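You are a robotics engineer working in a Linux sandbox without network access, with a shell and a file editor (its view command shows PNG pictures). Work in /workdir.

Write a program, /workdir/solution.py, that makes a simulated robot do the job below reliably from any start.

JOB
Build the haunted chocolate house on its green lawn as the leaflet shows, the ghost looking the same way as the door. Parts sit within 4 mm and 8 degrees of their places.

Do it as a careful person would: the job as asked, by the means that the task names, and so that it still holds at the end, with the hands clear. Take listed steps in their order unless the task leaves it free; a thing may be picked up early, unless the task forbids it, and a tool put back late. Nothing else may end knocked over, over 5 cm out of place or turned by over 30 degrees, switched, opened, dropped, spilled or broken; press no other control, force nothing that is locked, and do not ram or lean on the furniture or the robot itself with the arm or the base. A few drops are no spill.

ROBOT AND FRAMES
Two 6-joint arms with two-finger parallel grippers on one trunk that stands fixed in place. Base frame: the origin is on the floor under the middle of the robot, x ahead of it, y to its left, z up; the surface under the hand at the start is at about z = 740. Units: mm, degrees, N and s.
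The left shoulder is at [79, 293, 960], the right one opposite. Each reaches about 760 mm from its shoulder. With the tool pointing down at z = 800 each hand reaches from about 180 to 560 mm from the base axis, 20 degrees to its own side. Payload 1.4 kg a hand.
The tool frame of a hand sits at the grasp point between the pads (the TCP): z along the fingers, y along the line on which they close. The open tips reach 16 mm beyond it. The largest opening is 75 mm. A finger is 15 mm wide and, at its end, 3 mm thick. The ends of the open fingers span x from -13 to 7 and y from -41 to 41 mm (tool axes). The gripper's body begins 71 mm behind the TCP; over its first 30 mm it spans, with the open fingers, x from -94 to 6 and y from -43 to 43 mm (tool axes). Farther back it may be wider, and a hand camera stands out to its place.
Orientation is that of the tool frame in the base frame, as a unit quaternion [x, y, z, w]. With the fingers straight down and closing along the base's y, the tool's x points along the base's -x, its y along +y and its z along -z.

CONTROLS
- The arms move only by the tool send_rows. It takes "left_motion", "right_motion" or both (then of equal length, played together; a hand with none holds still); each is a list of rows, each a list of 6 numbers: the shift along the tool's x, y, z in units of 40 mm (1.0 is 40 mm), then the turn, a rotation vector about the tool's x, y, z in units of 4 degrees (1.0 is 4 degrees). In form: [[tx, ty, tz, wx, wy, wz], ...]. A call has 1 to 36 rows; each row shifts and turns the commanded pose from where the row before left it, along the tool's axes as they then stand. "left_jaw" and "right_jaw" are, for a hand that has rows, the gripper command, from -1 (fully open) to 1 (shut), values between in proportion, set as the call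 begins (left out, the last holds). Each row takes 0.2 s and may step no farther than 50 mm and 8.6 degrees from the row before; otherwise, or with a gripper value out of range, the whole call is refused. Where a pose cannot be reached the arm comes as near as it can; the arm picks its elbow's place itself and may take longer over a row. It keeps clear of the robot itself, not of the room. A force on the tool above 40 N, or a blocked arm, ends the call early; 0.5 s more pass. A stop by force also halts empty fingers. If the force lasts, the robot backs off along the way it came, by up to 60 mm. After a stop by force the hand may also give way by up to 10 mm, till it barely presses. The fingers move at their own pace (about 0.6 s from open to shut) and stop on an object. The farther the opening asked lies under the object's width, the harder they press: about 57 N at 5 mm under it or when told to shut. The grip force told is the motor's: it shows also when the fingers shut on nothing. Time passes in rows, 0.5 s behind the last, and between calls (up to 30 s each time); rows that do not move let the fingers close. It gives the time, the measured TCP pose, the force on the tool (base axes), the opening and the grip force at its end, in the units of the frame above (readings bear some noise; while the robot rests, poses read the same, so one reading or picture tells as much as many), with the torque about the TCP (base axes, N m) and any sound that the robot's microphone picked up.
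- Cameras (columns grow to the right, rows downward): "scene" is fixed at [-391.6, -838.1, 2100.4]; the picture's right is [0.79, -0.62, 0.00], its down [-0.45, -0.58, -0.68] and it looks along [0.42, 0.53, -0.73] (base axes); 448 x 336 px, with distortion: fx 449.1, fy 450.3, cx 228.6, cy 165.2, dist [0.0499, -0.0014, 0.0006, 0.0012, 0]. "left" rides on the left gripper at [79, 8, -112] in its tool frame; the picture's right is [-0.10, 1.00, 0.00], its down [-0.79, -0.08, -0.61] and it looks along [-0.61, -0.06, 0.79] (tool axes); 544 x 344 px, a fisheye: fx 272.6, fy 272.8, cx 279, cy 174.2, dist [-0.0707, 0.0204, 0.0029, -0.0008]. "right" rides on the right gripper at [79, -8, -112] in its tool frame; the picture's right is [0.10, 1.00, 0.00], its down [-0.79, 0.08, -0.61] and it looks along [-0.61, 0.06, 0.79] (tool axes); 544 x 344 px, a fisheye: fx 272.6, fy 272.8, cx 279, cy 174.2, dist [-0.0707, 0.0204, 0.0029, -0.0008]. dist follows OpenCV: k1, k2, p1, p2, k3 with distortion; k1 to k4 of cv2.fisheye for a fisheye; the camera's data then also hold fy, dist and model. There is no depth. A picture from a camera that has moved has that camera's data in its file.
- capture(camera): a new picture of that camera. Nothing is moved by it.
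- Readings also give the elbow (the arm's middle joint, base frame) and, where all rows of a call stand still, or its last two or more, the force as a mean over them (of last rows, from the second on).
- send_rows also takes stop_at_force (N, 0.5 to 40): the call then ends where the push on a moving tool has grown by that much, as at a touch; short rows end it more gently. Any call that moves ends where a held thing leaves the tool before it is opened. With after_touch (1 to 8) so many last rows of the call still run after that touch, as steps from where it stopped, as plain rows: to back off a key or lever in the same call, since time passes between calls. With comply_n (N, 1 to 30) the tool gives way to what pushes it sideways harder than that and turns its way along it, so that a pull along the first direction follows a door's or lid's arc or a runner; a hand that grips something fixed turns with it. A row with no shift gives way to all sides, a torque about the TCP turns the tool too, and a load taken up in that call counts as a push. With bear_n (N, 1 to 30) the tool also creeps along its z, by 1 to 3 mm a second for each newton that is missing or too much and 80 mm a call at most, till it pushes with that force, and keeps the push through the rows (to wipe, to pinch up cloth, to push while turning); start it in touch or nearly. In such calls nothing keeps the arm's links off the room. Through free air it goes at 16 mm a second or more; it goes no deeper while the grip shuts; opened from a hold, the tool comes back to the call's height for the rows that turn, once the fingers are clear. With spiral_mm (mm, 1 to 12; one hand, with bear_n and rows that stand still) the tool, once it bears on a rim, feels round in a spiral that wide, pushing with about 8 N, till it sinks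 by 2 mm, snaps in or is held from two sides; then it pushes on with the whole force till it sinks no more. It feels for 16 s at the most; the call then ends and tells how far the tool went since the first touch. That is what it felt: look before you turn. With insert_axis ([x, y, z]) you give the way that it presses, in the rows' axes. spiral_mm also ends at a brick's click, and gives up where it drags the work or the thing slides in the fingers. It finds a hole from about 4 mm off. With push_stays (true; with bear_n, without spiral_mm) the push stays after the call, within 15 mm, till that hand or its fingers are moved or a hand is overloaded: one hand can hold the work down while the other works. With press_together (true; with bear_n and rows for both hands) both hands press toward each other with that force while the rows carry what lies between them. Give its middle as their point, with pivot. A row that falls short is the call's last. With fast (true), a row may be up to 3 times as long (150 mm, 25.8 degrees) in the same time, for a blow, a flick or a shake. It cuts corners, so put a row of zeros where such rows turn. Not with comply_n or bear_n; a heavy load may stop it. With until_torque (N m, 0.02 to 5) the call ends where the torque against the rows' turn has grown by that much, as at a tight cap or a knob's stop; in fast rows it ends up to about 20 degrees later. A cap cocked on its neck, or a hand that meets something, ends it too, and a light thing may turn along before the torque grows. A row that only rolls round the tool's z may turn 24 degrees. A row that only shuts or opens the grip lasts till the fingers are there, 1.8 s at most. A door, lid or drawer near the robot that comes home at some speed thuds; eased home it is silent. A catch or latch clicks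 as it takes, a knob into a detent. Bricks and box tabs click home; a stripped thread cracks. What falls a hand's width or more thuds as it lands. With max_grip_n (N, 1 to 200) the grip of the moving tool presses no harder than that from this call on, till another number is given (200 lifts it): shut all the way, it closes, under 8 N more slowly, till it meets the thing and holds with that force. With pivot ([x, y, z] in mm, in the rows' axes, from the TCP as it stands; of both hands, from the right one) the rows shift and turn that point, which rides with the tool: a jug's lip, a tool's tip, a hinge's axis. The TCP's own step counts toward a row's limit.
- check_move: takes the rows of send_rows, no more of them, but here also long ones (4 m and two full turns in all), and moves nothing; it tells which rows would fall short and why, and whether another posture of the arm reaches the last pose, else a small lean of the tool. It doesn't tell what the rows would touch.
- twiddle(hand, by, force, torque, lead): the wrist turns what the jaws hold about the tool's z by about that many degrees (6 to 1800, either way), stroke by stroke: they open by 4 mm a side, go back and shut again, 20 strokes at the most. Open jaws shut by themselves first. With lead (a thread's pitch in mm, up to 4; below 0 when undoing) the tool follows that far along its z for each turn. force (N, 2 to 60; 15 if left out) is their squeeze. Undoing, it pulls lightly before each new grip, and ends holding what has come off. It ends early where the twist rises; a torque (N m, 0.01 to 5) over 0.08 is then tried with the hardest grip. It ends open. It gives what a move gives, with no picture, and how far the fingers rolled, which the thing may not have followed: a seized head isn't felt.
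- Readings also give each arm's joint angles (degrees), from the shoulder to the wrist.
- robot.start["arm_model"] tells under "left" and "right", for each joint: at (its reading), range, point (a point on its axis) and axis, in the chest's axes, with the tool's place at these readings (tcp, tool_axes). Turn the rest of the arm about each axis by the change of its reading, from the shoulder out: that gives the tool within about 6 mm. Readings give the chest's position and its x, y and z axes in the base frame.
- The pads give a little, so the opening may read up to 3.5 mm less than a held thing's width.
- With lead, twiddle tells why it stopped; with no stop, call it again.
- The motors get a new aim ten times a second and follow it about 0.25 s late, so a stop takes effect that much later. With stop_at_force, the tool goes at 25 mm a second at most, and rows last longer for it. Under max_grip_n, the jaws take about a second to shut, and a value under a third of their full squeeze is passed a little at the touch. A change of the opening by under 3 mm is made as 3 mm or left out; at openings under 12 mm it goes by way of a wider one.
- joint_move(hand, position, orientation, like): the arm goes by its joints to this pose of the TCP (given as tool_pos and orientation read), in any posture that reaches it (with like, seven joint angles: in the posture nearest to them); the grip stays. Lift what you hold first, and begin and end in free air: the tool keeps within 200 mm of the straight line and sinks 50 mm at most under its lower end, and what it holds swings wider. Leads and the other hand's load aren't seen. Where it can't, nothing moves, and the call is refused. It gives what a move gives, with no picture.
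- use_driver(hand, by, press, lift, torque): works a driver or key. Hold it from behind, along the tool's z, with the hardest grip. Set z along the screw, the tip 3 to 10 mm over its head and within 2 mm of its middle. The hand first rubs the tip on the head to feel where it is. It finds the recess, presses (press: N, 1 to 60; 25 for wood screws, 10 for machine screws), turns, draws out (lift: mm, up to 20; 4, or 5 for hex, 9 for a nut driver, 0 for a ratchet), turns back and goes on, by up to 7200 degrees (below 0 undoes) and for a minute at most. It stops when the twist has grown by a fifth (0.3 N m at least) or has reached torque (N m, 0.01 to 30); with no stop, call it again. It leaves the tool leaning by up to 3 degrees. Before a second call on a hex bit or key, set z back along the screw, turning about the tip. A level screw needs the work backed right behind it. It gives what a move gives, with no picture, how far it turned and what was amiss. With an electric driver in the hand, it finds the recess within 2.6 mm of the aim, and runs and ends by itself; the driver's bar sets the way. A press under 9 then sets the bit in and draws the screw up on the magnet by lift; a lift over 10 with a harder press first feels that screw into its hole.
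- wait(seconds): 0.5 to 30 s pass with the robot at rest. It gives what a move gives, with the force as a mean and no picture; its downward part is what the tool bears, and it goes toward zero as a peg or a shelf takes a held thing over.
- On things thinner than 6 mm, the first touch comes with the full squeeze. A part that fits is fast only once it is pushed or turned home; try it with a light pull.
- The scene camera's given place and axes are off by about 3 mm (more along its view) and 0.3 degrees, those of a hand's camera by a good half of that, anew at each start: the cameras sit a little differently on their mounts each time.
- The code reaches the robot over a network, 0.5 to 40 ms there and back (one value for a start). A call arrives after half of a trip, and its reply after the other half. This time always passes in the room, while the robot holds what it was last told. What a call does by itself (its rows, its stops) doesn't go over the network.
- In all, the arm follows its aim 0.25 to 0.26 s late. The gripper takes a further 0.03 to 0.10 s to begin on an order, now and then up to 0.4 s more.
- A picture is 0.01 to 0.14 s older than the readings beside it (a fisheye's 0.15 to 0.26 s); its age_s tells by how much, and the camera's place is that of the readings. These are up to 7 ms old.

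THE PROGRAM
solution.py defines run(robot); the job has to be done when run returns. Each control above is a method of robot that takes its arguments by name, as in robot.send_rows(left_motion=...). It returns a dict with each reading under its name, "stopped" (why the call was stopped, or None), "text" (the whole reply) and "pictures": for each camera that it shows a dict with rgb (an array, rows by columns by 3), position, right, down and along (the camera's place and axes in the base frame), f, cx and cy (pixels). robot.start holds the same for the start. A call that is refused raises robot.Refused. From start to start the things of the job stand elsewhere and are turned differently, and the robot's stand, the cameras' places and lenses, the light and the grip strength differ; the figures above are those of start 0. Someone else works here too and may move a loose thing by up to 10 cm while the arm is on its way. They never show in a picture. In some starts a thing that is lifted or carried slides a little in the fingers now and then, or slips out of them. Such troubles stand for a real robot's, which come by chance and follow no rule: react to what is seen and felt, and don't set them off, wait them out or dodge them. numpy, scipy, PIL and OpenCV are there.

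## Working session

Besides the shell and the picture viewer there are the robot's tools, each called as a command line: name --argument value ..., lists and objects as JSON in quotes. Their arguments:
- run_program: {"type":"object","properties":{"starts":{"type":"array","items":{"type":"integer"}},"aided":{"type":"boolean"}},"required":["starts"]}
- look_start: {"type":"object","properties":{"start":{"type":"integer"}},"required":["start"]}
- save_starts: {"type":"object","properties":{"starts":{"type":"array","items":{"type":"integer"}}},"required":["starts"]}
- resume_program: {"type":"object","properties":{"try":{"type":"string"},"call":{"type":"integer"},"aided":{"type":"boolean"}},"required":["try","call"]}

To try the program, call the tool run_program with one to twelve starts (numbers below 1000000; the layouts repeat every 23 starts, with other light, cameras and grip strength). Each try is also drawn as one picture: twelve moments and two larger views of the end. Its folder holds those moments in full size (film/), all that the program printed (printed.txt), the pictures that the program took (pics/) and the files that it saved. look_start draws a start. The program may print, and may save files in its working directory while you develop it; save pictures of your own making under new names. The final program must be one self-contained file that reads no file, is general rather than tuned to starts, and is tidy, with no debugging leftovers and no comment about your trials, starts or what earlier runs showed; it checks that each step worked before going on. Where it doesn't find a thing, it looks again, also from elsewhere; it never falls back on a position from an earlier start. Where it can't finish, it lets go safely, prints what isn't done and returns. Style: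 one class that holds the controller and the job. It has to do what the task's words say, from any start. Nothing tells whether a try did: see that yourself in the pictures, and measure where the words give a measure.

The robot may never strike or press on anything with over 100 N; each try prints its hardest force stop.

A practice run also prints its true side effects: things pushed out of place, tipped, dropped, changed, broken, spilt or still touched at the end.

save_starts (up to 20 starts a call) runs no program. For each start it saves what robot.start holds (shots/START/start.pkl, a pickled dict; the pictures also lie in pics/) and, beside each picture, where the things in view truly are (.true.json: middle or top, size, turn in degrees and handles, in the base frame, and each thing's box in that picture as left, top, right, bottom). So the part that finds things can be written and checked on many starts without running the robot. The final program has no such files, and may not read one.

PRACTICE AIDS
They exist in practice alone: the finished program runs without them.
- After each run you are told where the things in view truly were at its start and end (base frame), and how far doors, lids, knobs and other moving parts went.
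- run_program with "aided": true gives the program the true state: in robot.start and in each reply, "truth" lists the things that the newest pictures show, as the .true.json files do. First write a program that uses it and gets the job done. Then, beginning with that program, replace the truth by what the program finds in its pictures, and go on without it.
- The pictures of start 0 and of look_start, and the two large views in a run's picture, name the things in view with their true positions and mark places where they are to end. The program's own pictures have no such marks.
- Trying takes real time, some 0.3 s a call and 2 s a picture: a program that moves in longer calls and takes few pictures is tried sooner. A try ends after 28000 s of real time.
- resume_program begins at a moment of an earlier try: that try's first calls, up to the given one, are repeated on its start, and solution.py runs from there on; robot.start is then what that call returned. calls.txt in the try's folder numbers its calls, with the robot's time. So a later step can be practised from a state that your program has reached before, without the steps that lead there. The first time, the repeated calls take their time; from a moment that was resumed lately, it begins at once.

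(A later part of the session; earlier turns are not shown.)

```bash
cd /workdir && export OMP_NUM_THREADS=1 OPENBLAS_NUM_THREADS=1; python3 chk.py <<'EOF'
121 427 133 170|m 441 67 805 170|d 456 147 805 170|r 449 109 852 -10|w 398 116 778 81|t 343 115 805|s 343 116 887|b 490 182 768 170|b 532 176 768 -9|g 349 194 775 172|p 409 192 769
122 448 170 177|m 470 106 805 177|d 474 187 805 177|r 472 146 852 177|w 421 150 778 87|t 367 142 805|s 368 142 887|b 504 226 768 -3|b 547 225 768 177|g 363 222 775 175|p 423 227 769
123 497 182 -26|m 503 249 805 -26|r 485 212 852 154|w 438 235 778 -116|t 583 176 805|s 583 176 887|b 423 152 768 154|b 385 171 768 154|g 556 100 775 -24|p 498 119 769
124 419 97 -93|m 483 118 805 87|d 401 122 805 -93|r 444 120 852 87|w 439 70 778 177|w 445 172 778 -3|t 447 16 805|s 447 16 887|b 362 154 768 -93|b 365 196 768 -93|g 367 12 775 -93|p 362 72 769
125 372 14 160|m 374 -54 805 -19|d 402 23 805 161|r 388 -15 852 160|w 340 2 778 -110|t 285 11 805|s 285 12 887|b 443 52 768 -20|b 483 37 768 -19|g 305 89 775 156|p 364 75 769
126 456 131 -94|m 520 152 805 -95|d 439 158 805 -94|r 478 155 852 -94|w 476 103 778 176|t 481 49 805|s 482 49 887|b 400 189 768 -94|b 403 231 768 86|g 402 47 775 -96|p 398 108 769
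127 355 169 173|m 372 104 805 173|d 382 185 805 173|r 377 144 852 173|w 326 151 778 83|t 271 147 805|s 271 148 887|b 416 222 768 -7|b 457 217 768 -7|g 273 227 775 172|p 333 228 769
128 485 215 -177|m 514 153 805 -177|d 510 234 805 -177|r 511 195 852 3|w 460 191 778 93|t 408 179 805|s 407 178 887|b 536 277 768 -177|b 578 280 768 3|g 395 259 775 -176|p 455 268 769
129 459 151 175|m 479 87 805 175|d 486 168 805 175|r 482 127 852 -5|w 431 132 778 -94|t 377 126 805|s 377 126 887|b 517 207 768 -4|b 560 202 768 -5|g 375 206 775 176|p 436 209 769
130 428 184 176|m 450 120 805 176|d 455 201 805 177|r 452 161 852 176|w 401 164 778 87|t 347 157 805|s 347 158 887|b 486 241 768 177|b 528 238 768 176|g 344 237 775 176|p 404 241 769
131 465 120 -119|m 531 112 805 -119|d 459 151 805 -119|r 496 131 852 61|w 471 87 778 151|t 453 35 805|s 454 35 887|b 438 196 768 -118|b 458 233 768 -119|g 381 66 775 -120|p 402 122 769
132 573 -2 -99|m 638 13 805 -99|d 558 26 805 -99|r 600 19 852 -99|w 590 -31 778 171|t 591 -85 805|s 592 -85 887|b 522 61 768 81|b 529 102 768 -99|g 511 -81 775 -99|p 514 -21 769
EOF
cat mp.py; ls runs/042_start132/pics | wc -l; tail -5 runs/042_start132/calls.txt; grep -n capture runs/042_start132/calls.txt | tail -70 | awk '{printf "%s | ", $0}' | cut -c1-3500
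```

```text
121 m 0.5/0° d 1.1/0° r 2.3/0° w 0.5/1° t 0.5 s 0.7 b 0.9/0° b 0.6/1° g 1.6/2° p 1.0
122 m 0.4/0° d 0.7/0° r 0.7/0° w 0.6/0° t 0.6 s 1.6 b 1.5/0° b 0.1/0° g 0.7/-2° p 0.4
123 m 1.0/0° r 1.1/0° w 0.3/0° t 0.3 s 0.3 b 0.9/0° b 1.0/0° g 1.0/2° p 0.5
124 m 0.7/0° d 1.0/0° r 1.9/0° w 0.6/0° w 0.3/0° t 0.6 s 0.6 b 0.1/0° b 0.9/0° g 0.7/0° p 0.4
125 m 0.3/1° d 0.3/1° r 0.2/0° w 0.2/0° t 0.9 s 1.1 b 0.3/0° b 0.6/1° g 0.8/-4° p 1.5
126 m 0.7/-1° d 0.8/0° r 1.8/0° w 0.5/0° t 1.3 s 0.3 b 0.1/0° b 0.2/0° g 0.4/-2° p 1.0
127 m 0.6/0° d 0.2/0° r 0.2/0° w 0.8/0° t 0.7 s 1.2 b 0.1/0° b 0.6/0° g 0.6/-1° p 1.0
128 m 0.8/0° d 1.6/0° r 0.7/0° w 0.7/0° t 1.2 s 0.9 b 0.8/0° b 0.3/0° g 0.8/1° p 1.7
129 m 1.1/0° d 0.5/0° r 0.1/0° w 0.7/1° t 0.5 s 0.5 b 1.4/1° b 0.4/0° g 0.7/1° p 0.2
130 m 1.6/0° d 0.8/1° r 0.9/0° w 0.5/1° t 1.2 s 1.1 b 0.9/1° b 0.8/0° g 1.1/0° p 0.8
131 m 1.4/0° d 1.5/0° r 0.4/0° w 0.8/0° t 1.3 s 0.5 b 0.8/1° b 1.1/0° g 0.7/-1° p 0.8
132 m 1.1/0° d 0.4/0° r 1.4/0° w 0.7/0° t 1.5 s 1.0 b 0.3/0° b 0.3/0° g 0.9/0° p 0.7
# mp.py RUN cols width call... [crop x0 y0 x1 y1 via env CROP]: montage of a clean run's pictures by call number
import sys,glob,os,cv2,numpy as np
run,c,w=sys.argv[1],int(sys.argv[2]),int(sys.argv[3])
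caps=[int(l.split()[0]) for l in open(f'runs/{run}/calls.txt') if 'capture' in l]
files=sorted(glob.glob(f'runs/{run}/pics/*.png'),key=lambda f:int(os.path.basename(f).split('_')[0]))[-len(caps):]
ims=[]
for n in map(int,sys.argv[4:]):
    n=caps[n] if n<0 else n
    f=files[caps.index(n)];im=cv2.imread(f)
    if os.environ.get('CROP'):
        x0,y0,x1,y1=map(int,os.environ['CROP'].split());im=im[y0:y1,x0:x1]
    im=cv2.resize(im,(w,w*im.shape[0]//im.shape[1]),interpolation=cv2.INTER_CUBIC);cv2.putText(im,f'{n} {f.split("_")[-1][0]}',(5,20),0,.7,(0,0,255),2);ims.append(im)
ims+=[ims[0]*0]*(-len(ims)%c)
cv2.imwrite('/tmp/m.png',np.vstack([np.hstack(ims[k:k+c]) for k in range(0,len(ims),c)]))
538
772 1116.5 s capture
773 1124.3 s send_rows
774 1125.3 s wait
775 1125.3 s capture
776 1131.6 s send_rows
572:572 770.9 s capture | 578:578 782.9 s capture | 579:579 783.2 s capture | 582:582 786.4 s capture | 583:583 786.7 s capture | 586:586 788.9 s capture | 587:587 789.2 s capture | 590:590 793.6 s capture | 591:591 793.9 s capture | 594:594 798.3 s capture | 595:595 798.6 s capture | 600:600 803.5 s capture | 604:604 813.9 s capture | 608:608 824.3 s capture | 611:611 827.1 s capture | 614:614 830.7 s capture | 620:620 847.1 s capture | 621:621 847.7 s capture | 624:624 851.3 s capture | 625:625 851.7 s capture | 628:628 856.4 s capture | 629:629 856.8 s capture | 632:632 861.5 s capture | 633:633 861.9 s capture | 636:636 866.2 s capture | 637:637 866.6 s capture | 642:642 872.0 s capture | 646:646 882.5 s capture | 649:649 887.0 s capture | 652:652 890.7 s capture | 655:655 897.8 s capture | 658:658 900.4 s capture | 661:661 903.8 s capture | 667:667 915.8 s capture | 668:668 916.0 s capture | 671:671 919.6 s capture | 672:672 920.1 s capture | 675:675 922.7 s capture | 676:676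 923.2 s capture | 679:679 928.0 s capture | 680:680 928.2 s capture | 683:683 932.9 s capture | 684:684 933.1 s capture | 689:689 938.3 s capture | 693:693 948.3 s capture | 696:696 951.8 s capture | 699:699 955.4 s capture | 702:702 958.1 s capture | 706:706 969.0 s capture | 709:709 973.5 s capture | 712:712 976.2 s capture | 716:716 987.0 s capture | 720:720 998.0 s capture | 724:724 1009.8 s capture | 727:727 1016.0 s capture | 730:730 1022.1 s capture | 733:733 1027.9 s capture | 737:737 1039.6 s capture | 740:740 1045.7 s capture | 743:743 1052.0 s capture | 746:746 1057.8 s capture | 750:750 1067.7 s capture | 753:753 1073.7 s capture | 756:756 1080.0 s capture | 759:759 1085.7 s capture | 763:763 1097.8 s capture | 766:766 1103.9 s capture | 769:769 1110.5 s capture | 772:772 1116.5 s capture | 775:775 1125.3 s capture | 
```

View /workdir/runs/042_start132/film.png

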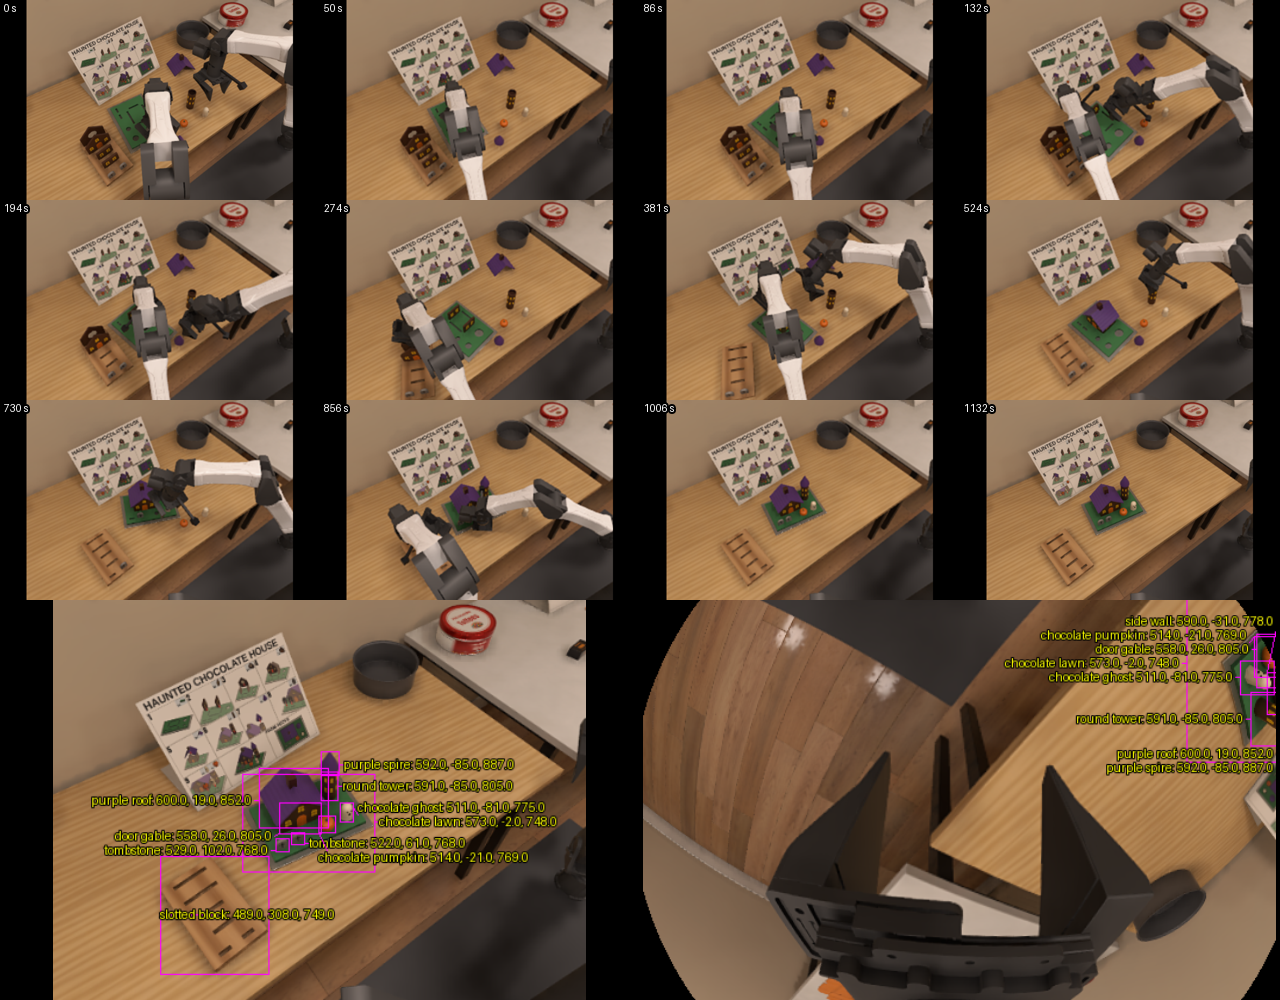

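```bash
cd /workdir && python3 mp.py 042_start132 3 544 693 696 699 702 706 709 712 716 720 737 740 775
```

```text
(no output)
```

View /tmp/m.png

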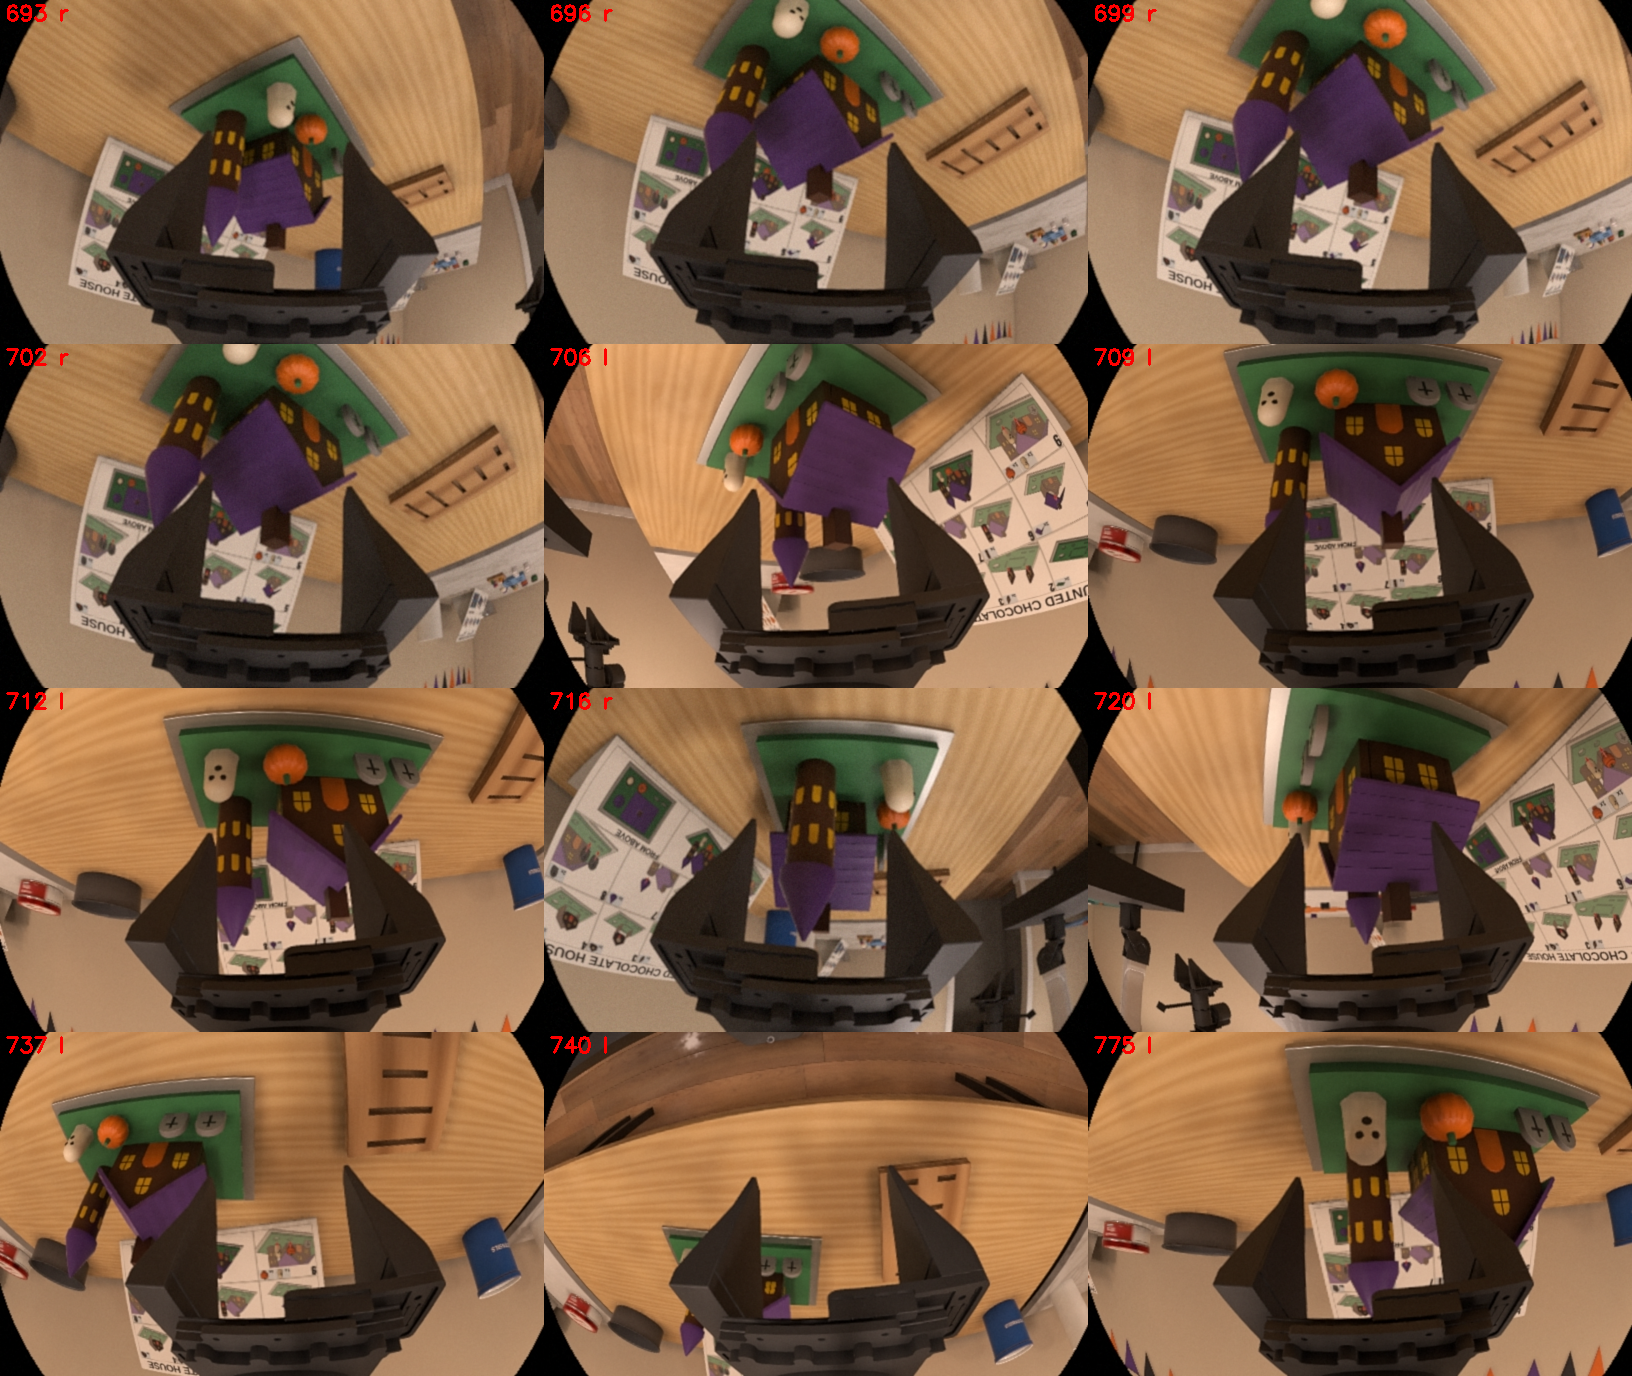

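View /workdir/runs/042_start131/film.png

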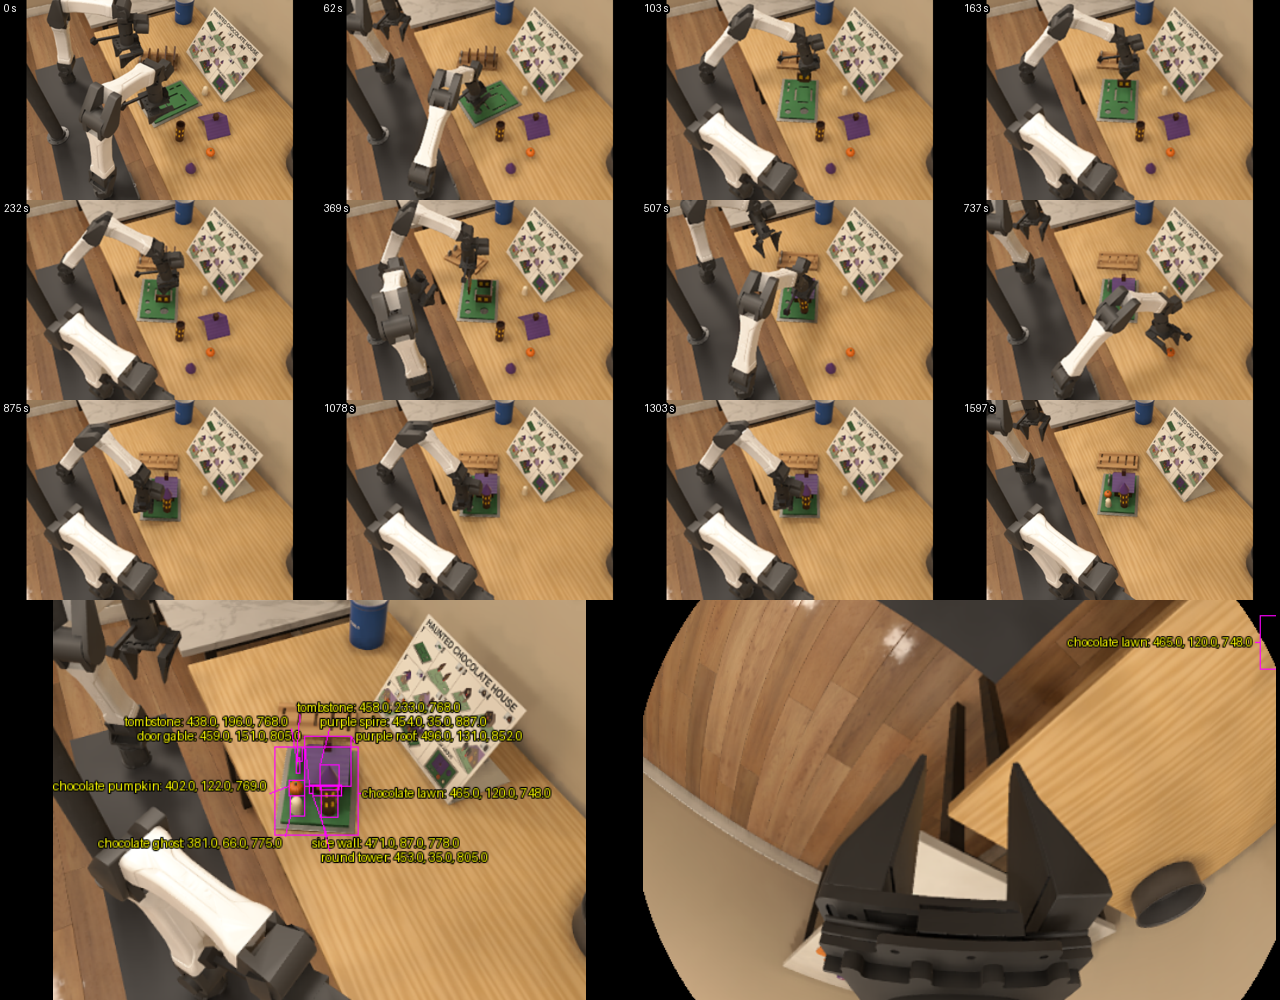

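```bash
cd /workdir && python3 - <<'EOF'
for r in (131,122,130):
    L=[l.split() for l in open(f'runs/042_start{r}/calls.txt')]
    t=[(int(l[0]),float(l[1]),l[3]) for l in L if l[0].isdigit()]
    print(r,[(b[0],round(b[1]),round(b[1]-a[1])) for a,b in zip(t,t[1:]) if b[1]-a[1]>9])
EOF
head -5 runs/042_start131/calls.txt; cat runs/042_start131/printed.txt
```

```text
131 [(27, 50, 13), (44, 85, 10), (592, 821, 34), (610, 875, 31), (627, 922, 31), (644, 970, 31), (661, 1018, 31), (678, 1065, 31), (695, 1113, 31), (712, 1162, 31), (729, 1209, 31), (746, 1257, 31), (762, 1303, 31), (779, 1352, 31), (854, 1469, 28)]
122 [(27, 50, 13), (44, 78, 10)]
130 [(27, 56, 18)]
1 3.6 s send_rows
2 6.2 s send_rows
3 7.2 s wait
4 7.2 s capture
5 9.4 s send_rows
```

```bash
cd /workdir && sed -n 590,630p runs/042_start131/calls.txt | tr '\n' '|'; echo; sed -n 760,860p runs/042_start131/calls.txt | grep capture | cut -d' ' -f1 | tr '\n' ' '; ls runs/042_start131; python3 - <<'EOF'
import glob,os,json,numpy as np
run='042_start131'
caps=[int(l.split()[0]) for l in open(f'runs/{run}/calls.txt') if 'capture' in l]
files=sorted(glob.glob(f'runs/{run}/pics/*.png'),key=lambda f:int(os.path.basename(f).split('_')[0]))[-len(caps):]
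for n,f in zip(caps,files):
    if 588<n<645 or 760<n<860:
        d=json.load(open(f[:-4]+'.json'));print(n,f[-8],np.round(d['position']),np.round(d['along'],2))
EOF
```

```text
590 786.6 s wait|591 786.6 s capture|592 821.1 s send_rows|593 827.1 s send_rows|594 828.1 s wait|595 828.1 s capture|596 829.7 s send_rows|597 830.7 s wait|598 830.7 s capture|599 832.5 s send_rows|600 833.5 s wait|601 833.5 s capture|602 835.3 s send_rows|603 836.6 s send_rows|604 838.1 s send_rows|605 839.5 s send_rows|606 840.4 s send_rows|607 842.5 s send_rows|608 843.5 s wait|609 843.6 s capture|610 874.9 s send_rows|611 875.9 s wait|612 875.9 s capture|613 877.7 s send_rows|614 878.7 s wait|615 878.7 s capture|616 880.5 s send_rows|617 881.5 s wait|618 881.5 s capture|619 883.2 s send_rows|620 884.6 s send_rows|621 885.9 s send_rows|622 887.2 s send_rows|623 888.1 s send_rows|624 890.3 s send_rows|625 891.3 s wait|626 891.4 s capture|627 922.5 s send_rows|628 923.5 s wait|629 923.5 s capture|630 925.3 s send_rows|
761 764 767 770 778 781 784 787 795 798 802 805 809 812 815 818 821 827 828 831 832 835 836 839 840 843 844 847 848 853 857 860 calls.txt
film
film.png
pics
printed.txt
solution.py
591 i [195.  13. 983.] [ 0.8   0.26 -0.54]
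595 l [380. 116. 915.] [-0.32 -0.54 -0.78]
598 l [380. 114. 894.] [-0.32 -0.53 -0.78]
601 l [380. 113. 880.] [-0.32 -0.53 -0.78]
609 l [400. 114. 924.] [-0.38 -0.54 -0.75]
612 l [393. 114. 915.] [-0.31 -0.54 -0.78]
615 l [393. 113. 895.] [-0.3  -0.54 -0.78]
618 l [393. 113. 879.] [-0.3  -0.54 -0.78]
626 l [397. 136. 920.] [-0.33 -0.59 -0.73]
629 l [396. 125. 916.] [-0.31 -0.54 -0.78]
632 l [396. 124. 894.] [-0.31 -0.54 -0.78]
635 l [395. 123. 880.] [-0.31 -0.54 -0.78]
643 l [401. 148. 950.] [-0.34 -0.59 -0.73]
761 l [396. 126. 930.] [-0.3  -0.53 -0.79]
764 l [395. 131. 917.] [-0.28 -0.55 -0.79]
767 l [396. 132. 895.] [-0.29 -0.55 -0.79]
770 l [396. 133. 880.] [-0.29 -0.55 -0.78]
778 l [401. 154. 933.] [-0.32 -0.61 -0.72]
781 l [398. 141. 915.] [-0.29 -0.55 -0.78]
784 l [397. 139. 894.] [-0.29 -0.55 -0.78]
787 l [397. 139. 879.] [-0.29 -0.55 -0.78]
795 l [400. 156. 953.] [-0.36 -0.55 -0.75]
798 l [ 358.  281. 1064.] [ 0.59 -0.64 -0.49]
802 i [ 456. -130. 1000.] [ 0.17  0.94 -0.3 ]
805 i [ 408.  -91. 1034.] [ 0.37  0.82 -0.43]
809 l [ 359.  283. 1063.] [ 0.6  -0.64 -0.48]
812 l [ 293.  134. 1064.] [ 0.87 -0.04 -0.49]
815 l [ 401.  187. 1007.] [ 0.76 -0.45 -0.46]
818 l [402. 188. 991.] [ 0.76 -0.45 -0.46]
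821 l [403. 188. 958.] [ 0.76 -0.45 -0.46]
827 i [ 368. -143. 1024.] [ 0.41  0.86 -0.31]
828 l [ 393.  193. 1008.] [ 0.75 -0.46 -0.47]
831 i [ 368. -143. 1024.] [ 0.41  0.86 -0.31]
832 l [392. 194. 974.] [ 0.76 -0.46 -0.46]
835 i [ 367. -143. 1024.] [ 0.4   0.86 -0.31]
836 l [392. 194. 963.] [ 0.76 -0.46 -0.46]
839 i [ 367. -143. 1024.] [ 0.4   0.86 -0.31]
840 l [393. 194. 962.] [ 0.76 -0.46 -0.46]
843 i [ 367. -143. 1024.] [ 0.4   0.86 -0.31]
844 l [394. 193. 960.] [ 0.76 -0.46 -0.46]
847 i [ 368. -143. 1024.] [ 0.4   0.86 -0.31]
848 l [392. 191. 958.] [ 0.76 -0.46 -0.46]
853 i [ 368. -143. 1024.] [ 0.4   0.86 -0.31]
857 l [529.  -5. 844.] [ 1.   -0.03  0.09]
```

```bash
cd /workdir && python3 - <<'EOF'
import glob,os,json,numpy as np
run='042_start131'
caps=[int(l.split()[0]) for l in open(f'runs/{run}/calls.txt') if 'capture' in l]
files=sorted(glob.glob(f'runs/{run}/pics/*.png'),key=lambda f:int(os.path.basename(f).split('_')[0]))[-len(caps):]
for n,f in zip(caps,files):
    if 640<n<765:
        d=json.load(open(f[:-4]+'.json'));print(n,f[-8],np.round(d['position']),np.round(d['along'],2),end=' | ')
EOF
python3 mp.py 042_start131 3 544 591 601 609 635 643 652 660 686 694 770 778 798
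```

```text
643 l [401. 148. 950.] [-0.34 -0.59 -0.73] | 646 l [399. 135. 916.] [-0.31 -0.53 -0.79] | 649 l [398. 134. 895.] [-0.31 -0.53 -0.79] | 652 l [399. 134. 880.] [-0.31 -0.53 -0.79] | 660 l [405. 159. 950.] [-0.35 -0.58 -0.73] | 663 l [403. 145. 914.] [-0.32 -0.53 -0.78] | 666 l [402. 144. 894.] [-0.32 -0.53 -0.78] | 669 l [401. 144. 879.] [-0.32 -0.53 -0.79] | 677 l [400. 125. 930.] [-0.31 -0.52 -0.8 ] | 680 l [399. 129. 917.] [-0.3  -0.54 -0.79] | 683 l [400. 130. 894.] [-0.29 -0.54 -0.79] | 686 l [400. 131. 880.] [-0.29 -0.54 -0.79] | 694 l [405. 151. 933.] [-0.33 -0.61 -0.72] | 697 l [401. 137. 915.] [-0.3  -0.54 -0.78] | 700 l [401. 136. 894.] [-0.3  -0.54 -0.78] | 703 l [401. 135. 879.] [-0.3  -0.54 -0.78] | 711 l [403. 155. 953.] [-0.37 -0.54 -0.76] | 714 l [401. 148. 945.] [-0.33 -0.52 -0.79] | 717 l [400. 147. 894.] [-0.33 -0.52 -0.79] | 720 l [399. 146. 879.] [-0.33 -0.52 -0.79] | 728 l [397. 126. 930.] [-0.32 -0.5  -0.8 ] | 731 l [396. 132. 916.] [-0.3  -0.53 -0.79] | 734 l [396. 132. 896.] [-0.3  -0.54 -0.79] | 737 l [397. 132. 880.] [-0.3  -0.54 -0.79] | 745 l [402. 157. 949.] [-0.34 -0.59 -0.73] | 748 l [399. 146. 916.] [-0.31 -0.54 -0.78] | 751 l [397. 143. 894.] [-0.31 -0.53 -0.79] | 754 l [397. 142. 880.] [-0.31 -0.53 -0.79] | 761 l [396. 126. 930.] [-0.3  -0.53 -0.79] | 764 l [395. 131. 917.] [-0.28 -0.55 -0.79] | 
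```

View /tmp/m.png

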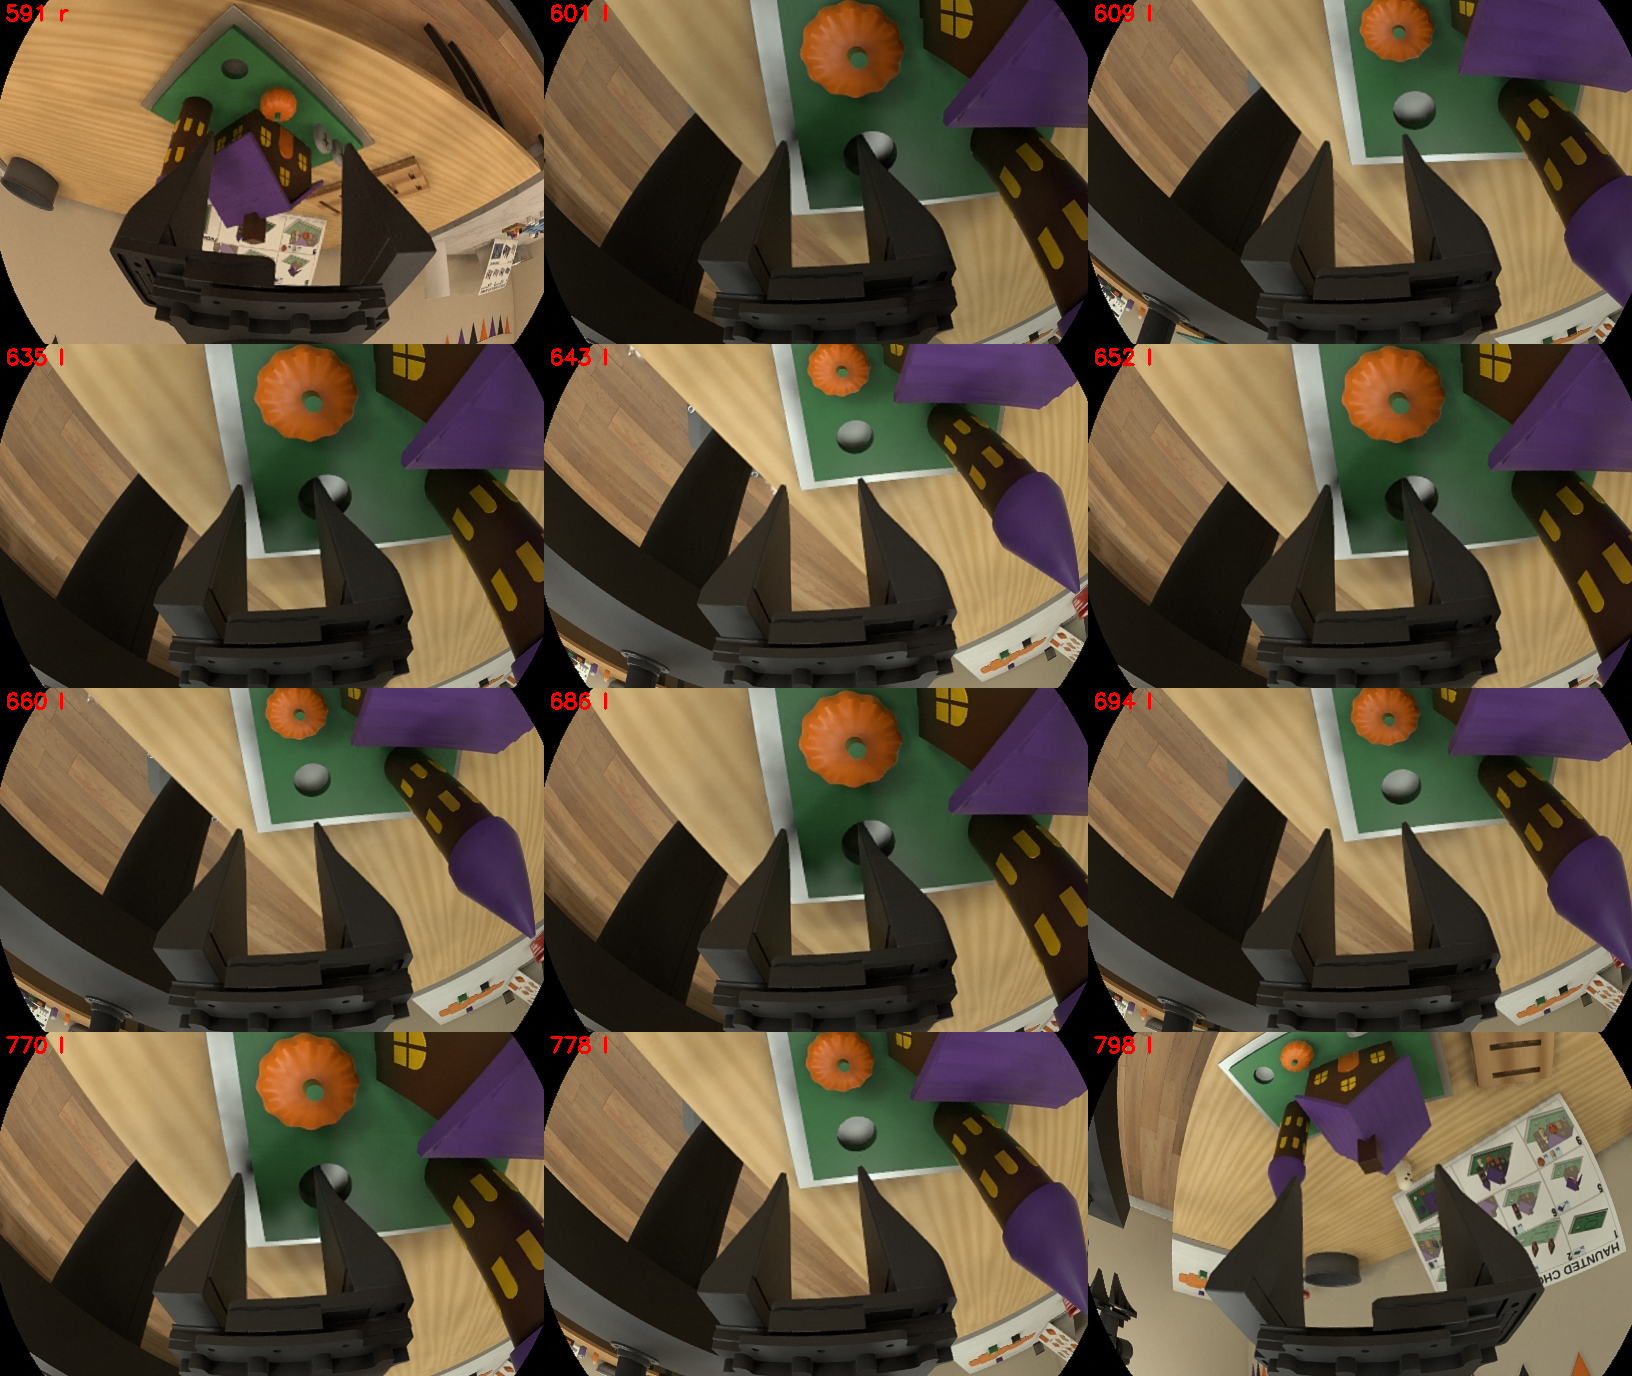

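```bash
cd /workdir; ls *.py *.sh; grep -l "def main" *.py; grep -h -A3 "^GABLE_PINCHES" old/src_c*/p2.py | sort | uniq -c | head; sed -n 120,232p src/dev.py
```

```text
a.py
a2.py
a3.py
asp.py
asp2.py
base.py
build.sh
cal1.py
cal2.py
cal3.py
cam.py
cam2.py
carve.py
chk.py
col.py
col2.py
colplot.py
cr.py
cv.py
dl.sh
door.py
dp.py
dz.py
dz2.py
e1.py
e2.py
e3.py
e4.py
e5.py
ed.py
eg.py
ev.sh
evo.py
face.py
fake.py
fb.py
fb.sh
fc.py
fin.py
fr.py
fs.py
geofit.py
geofit2.py
gf1.py
gf2.py
gf3.py
ih.py
ii.py
in2.py
inn.py
ins.py
is.py
kin.py
lg.sh
lk.py
mk.sh
mo.py
montage.py
mp.py
mv.py
mvd.py
pt.py
pt2.py
pt3.py
pt4.py
pt5.py
pt6.py
pt7.py
ptall.sh
pts.sh
reach.py
res.sh
rp.py
rpa.sh
rpc.py
rs.py
rt.py
sb.py
slip.py
solution.py
st.py
st1.py
sup.py
sv.py
sv2.py
syn.py
t1.py
t10.py
t11.py
t12.py
t2.py
t3.py
t4.py
t5.py
t6.py
t7.py
t8.py
t9.py
tb.py
top.py
tr.py
truth.py
tt.py
tw.py
vt.py
wb.py
why.py
x1.py
x2.py
x3.py
x4.py
xdrop.py
zo.py
x1.py
x2.py
x3.py
x4.py
xdrop.py
      9                   *(((x, 0, z), (0, 1, 0), 8) for x in (-24, 24) for z in (22, 52))],
      4                  ((55.2, 38.9, (0.14 * side, 0, 0.99), 61.3), (42, 24, (0, 1, 0), 8), (38, 66, (0, 1, 0), 8))]
     13     'side wall': [((0, 0, 32), (0, 0, 1), 64), ((-14, 0, 32), (0, 0, 1), 64), ((14, 0, 32), (0, 0, 1), 64),
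     12 --
      9 GABLE_PINCHES = [((side * x, 0, z), (0, 1, 0), 8) for side in (-1, 1) for x, z in ((42, 24), (38, 66))]
      4 GABLE_PINCHES = [((side * x, 0, z), line, width) for side in (-1, 1) for x, z, line, width in
     13 PINCHES = {
    def lies_shown(s, thing, views):
        out = super().lies_shown(thing, views)
        s.scores = [g[0] for g in out]
        s.say('  colours', thing.kind, '%.2f' % s.scores[0], apply(out[0][1], thing.shape.middle)[0])
        return out

    def seek_fallen(s, thing, views):
        t, s.trusts = time.time(), []
        found = super().seek_fallen(thing, views)
        s.say('seek fallen', thing.kind, ' '.join('%.2f' % v for v in s.scores), '|', ' '.join('%.2f' % v for v in s.trusts),
              found and (apply(thing.pose, thing.shape.middle)[0], 'tilt %.0f' % np.degrees(np.arccos(thing.pose[2, 2].clip(-1, 1)))), '%.1fs' % (time.time() - t),
              [(t['centre'], t['tilt']) for t in s.robot.truth or [] if thing.kind in t['name']])
        return found

    def take(s, plan):
        g = plan.grasp.pose
        s.aim = None
        s.say('TAKE', plan.thing.kind, plan.arm.hand, 'lean %.0f' % (np.degrees(np.arccos(-g[2, 2])) * np.sign(g[2, 0])), g[:3, 3], 'w', plan.grasp.width, 'gap', plan.gap, 'pinch' * plan.grasp.pinch, 'sink' * bool(plan.grasp.sink), 'over' * bool(s.holder()), 'cost %.1f' % plan.cost)
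        return super().take(plan)

    def advance(s, thing):
        if len(s.parts) - len(s.parts_left()) >= getattr(s, 'until', 99): raise SystemError('enough')
        s.checkpoint('advance')
        super().advance(thing)
        if thing.parent is thing.base: s.tell_seat('PLACED', thing)

    def tell_seat(s, word, thing):
        seat = min(s.seats(thing), key=lambda seat: length(as_step(between(seat, thing.pose))[3:]))
        s.say(word, thing.kind, as_step(between(seat, thing.pose)), s.seated(thing))
        if word == 'PLACED': s.tell_truth(thing)

    def check_house(s):
        s.checkpoint('check')
        s.say('CHECK')
        super().check_house()
        for thing in s.parts:
            if thing.parent is thing.base: s.tell_seat('  final', thing)

    def attempt(s, action, *arguments):
        def logged(*a):
            try: action(*a)
            except (ValueError, s.robot.Refused): print(traceback.format_exc()); raise
        return super().attempt(action if action == s.relax else logged, *arguments)

    def tell_truth(s, thing):
        T = s.robot.truth or []
        for lawn in [t for t in T if 'lawn' in t['name']]:
            pose = shift(*lawn['centre'][:2], TABLE) @ turn(Z, lawn['yaw'])
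            for t in T:
                if thing.kind in t['name']:
                    p = apply(np.linalg.inv(pose), np.array(t['centre'], float))[0]
                    if abs(p[0]) < 150 and abs(p[1]) < 110:
                        s.say('   truth', t['name'], p, '%.1f' % ((t['yaw'] - lawn['yaw'] + 180) % 360 - 180), t['foot_top_z'])

    def drag(s, tray, path):
        if len(path) > 1:
            s.checkpoint('drag')
            s.say('DRAG', tray.kind, as_step(path[0])[[0, 1, 5]], '->', as_step(path[-1])[[0, 1, 5]], len(path))
        done = super().drag(tray, path)
        if len(path) > 1: s.say('DRAGGED', done, as_step(tray.pose), tray.missed)
        return done

    def watch(s, arm, goal, ways):
        s.checkpoint('watch')
        t = time.time()
        super().watch(arm, goal, ways)
        if s.watcher:
            d = s.place(s.watcher.camera)[:3, 3] - apply(goal, arm.held.shape.middle)[0]
            s.say('  watch from %.0f side %.2f up %.2f' % (length(d), abs(unit(d) @ (goal @ np.linalg.inv(arm.held.pose))[:3, 1]), unit(d)[2]), '%.1fs' % (time.time() - t))
        else: s.say('NO WATCHER')

    def inspect(s, parts, view=None):
        super().inspect(parts, view)
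        s.say('  inspected', ' '.join('%s%s:%.0f/%d' % ('!' * bool(th.missed), th.kind[:4], 100 * th.support, th.shown) for th in parts))

    def calibrate(s, view):
        super().calibrate(view)
        s.say('camera', view.arm.hand, (view.arm.camera.pose @ np.linalg.inv(view.arm.mount))[:3, 3], '%.2f' % s.tips.support)

    def insert(s, arm, base, seat):
        s.aim = base, seat
        s.checkpoint('insert')
        s.say('INSERT', arm.held.kind)
        return super().insert(arm, base, seat)

    def set_down(s, arm, base, seat):
        s.aim = base, seat
        s.checkpoint('setdown')
        s.say('SET DOWN', arm.held.kind)
        return super().set_down(arm, base, seat)


def main(b):
    b.build()


def run(robot):
    global LOG
    LOG = True
    proxy = Proxy(robot)
    if len(robot.start.get('pictures') or {}) < 2:
        proxy.start = pickle.load(open('/workdir/shots/19/start.pkl', 'rb'))
    b = Dev(proxy)
    b.reply = robot.start
    t = time.time()
    try:
        main(b)
    except SystemError:
        pass
    except Exception:
        print(traceback.format_exc())
    _print('real %.0f s, cpu %.0f s, sim %.0f s, left %d' % (time.time() - t, time.process_time(), b.reply['t'], len(b.parts_left())))
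    pickle.dump(b.robot.log, open('calls.pkl', 'wb'))
```

```bash
cd /workdir && cat syn.py; cat res.sh
```

```text
# views from a clean run's pictures (readings made up from the camera's place)
from lk import *
def shots(run):
    caps=[int(l.split()[0]) for l in open(f'runs/{run}/calls.txt') if 'capture' in l];files=pics(run)
    def get(f):
        d=json.load(open(f[:-4]+'.json'));d['rgb']=np.array(Image.open(f).convert('RGB'));return f.split('_')[-1][:-4],d
    return {**{n:f for n,f in zip(caps,files[-len(caps):])}},get,files[:len(files)-len(caps)]
def reply_of(tools):
    r={}
    for h,t in tools.items(): r.update({h+'_tool_pos':t[:3,3],h+'_orientation':Rotation.from_matrix(t[:3,:3]).as_quat(),h+'_finger_gap':75.0})
    return r
class Syn:
    Refused=ValueError
    def __init__(s,run):
        s.files,s.get,first=shots(run);base=pickle.load(open('shots/19/start.pkl','rb'));b=Builder(Record(start=base))
        s.mount={h:between(b.read_tool(h),b.camera_pose(base['pictures'][h])) for h in SIDE}
        p=dict(s.get(f) for f in first)
        s.start=dict(reply_of({h:b.camera_pose(p[h])@np.linalg.inv(s.mount[h]) for h in SIDE}),pictures=p)
    def capture(s,camera): return {'pictures':{camera:s.pic}}
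    def look(s,b,n):
        h,s.pic=s.get(s.files[n]);tools={k:arm_frames(k,PARKED)[-1] for k in SIDE};tools[h]=b.camera_pose(s.pic)@np.linalg.inv(s.mount[h])
        b.take_readings(reply_of(tools));b.resting=True;return b.look(b.arms[h])
def house(run,lawn,block,placed,loose={}):
    r=Syn(run);b=Builder(r)
    for h in SIDE: b.calibrate(b.make_view(b.arms[h],r.start['pictures'][h]))
    b.reset(b.lawn,None,shift(*lawn[:2],TABLE)@turn(Z,lawn[2]),spread(2,2,.3,.1,.1,.6));b.reset(b.block,None,shift(*block[:2],TABLE)@turn(Z,block[2]),spread(2,2,.3,.1,.1,.6))
    for k in placed: p=b.parts[k];b.reset(p,p.base,b.seats(p)[0],spread(.5,.5,.5,.5,.5,.5))
    for k,(x,y) in loose.items(): b.suppose(b.parts[k],shift(x,y,TABLE),2)
    return r,b
#!/bin/bash
# ./res.sh RUN CKNAME [python statement run after resuming]
cd /workdir; ls runs/$1/$2* | head -3
f=$(ls /workdir/runs/$1/$2* | head -1)
printf 'def main(b):\n    b.resume("%s")\n    %s\n    b.build()\n' "$f" "${3:-pass}" > /tmp/xres.py
./build.sh dev /tmp/xres.py && python3 -c "import ast;ast.parse(open('solution.py').read())"
```

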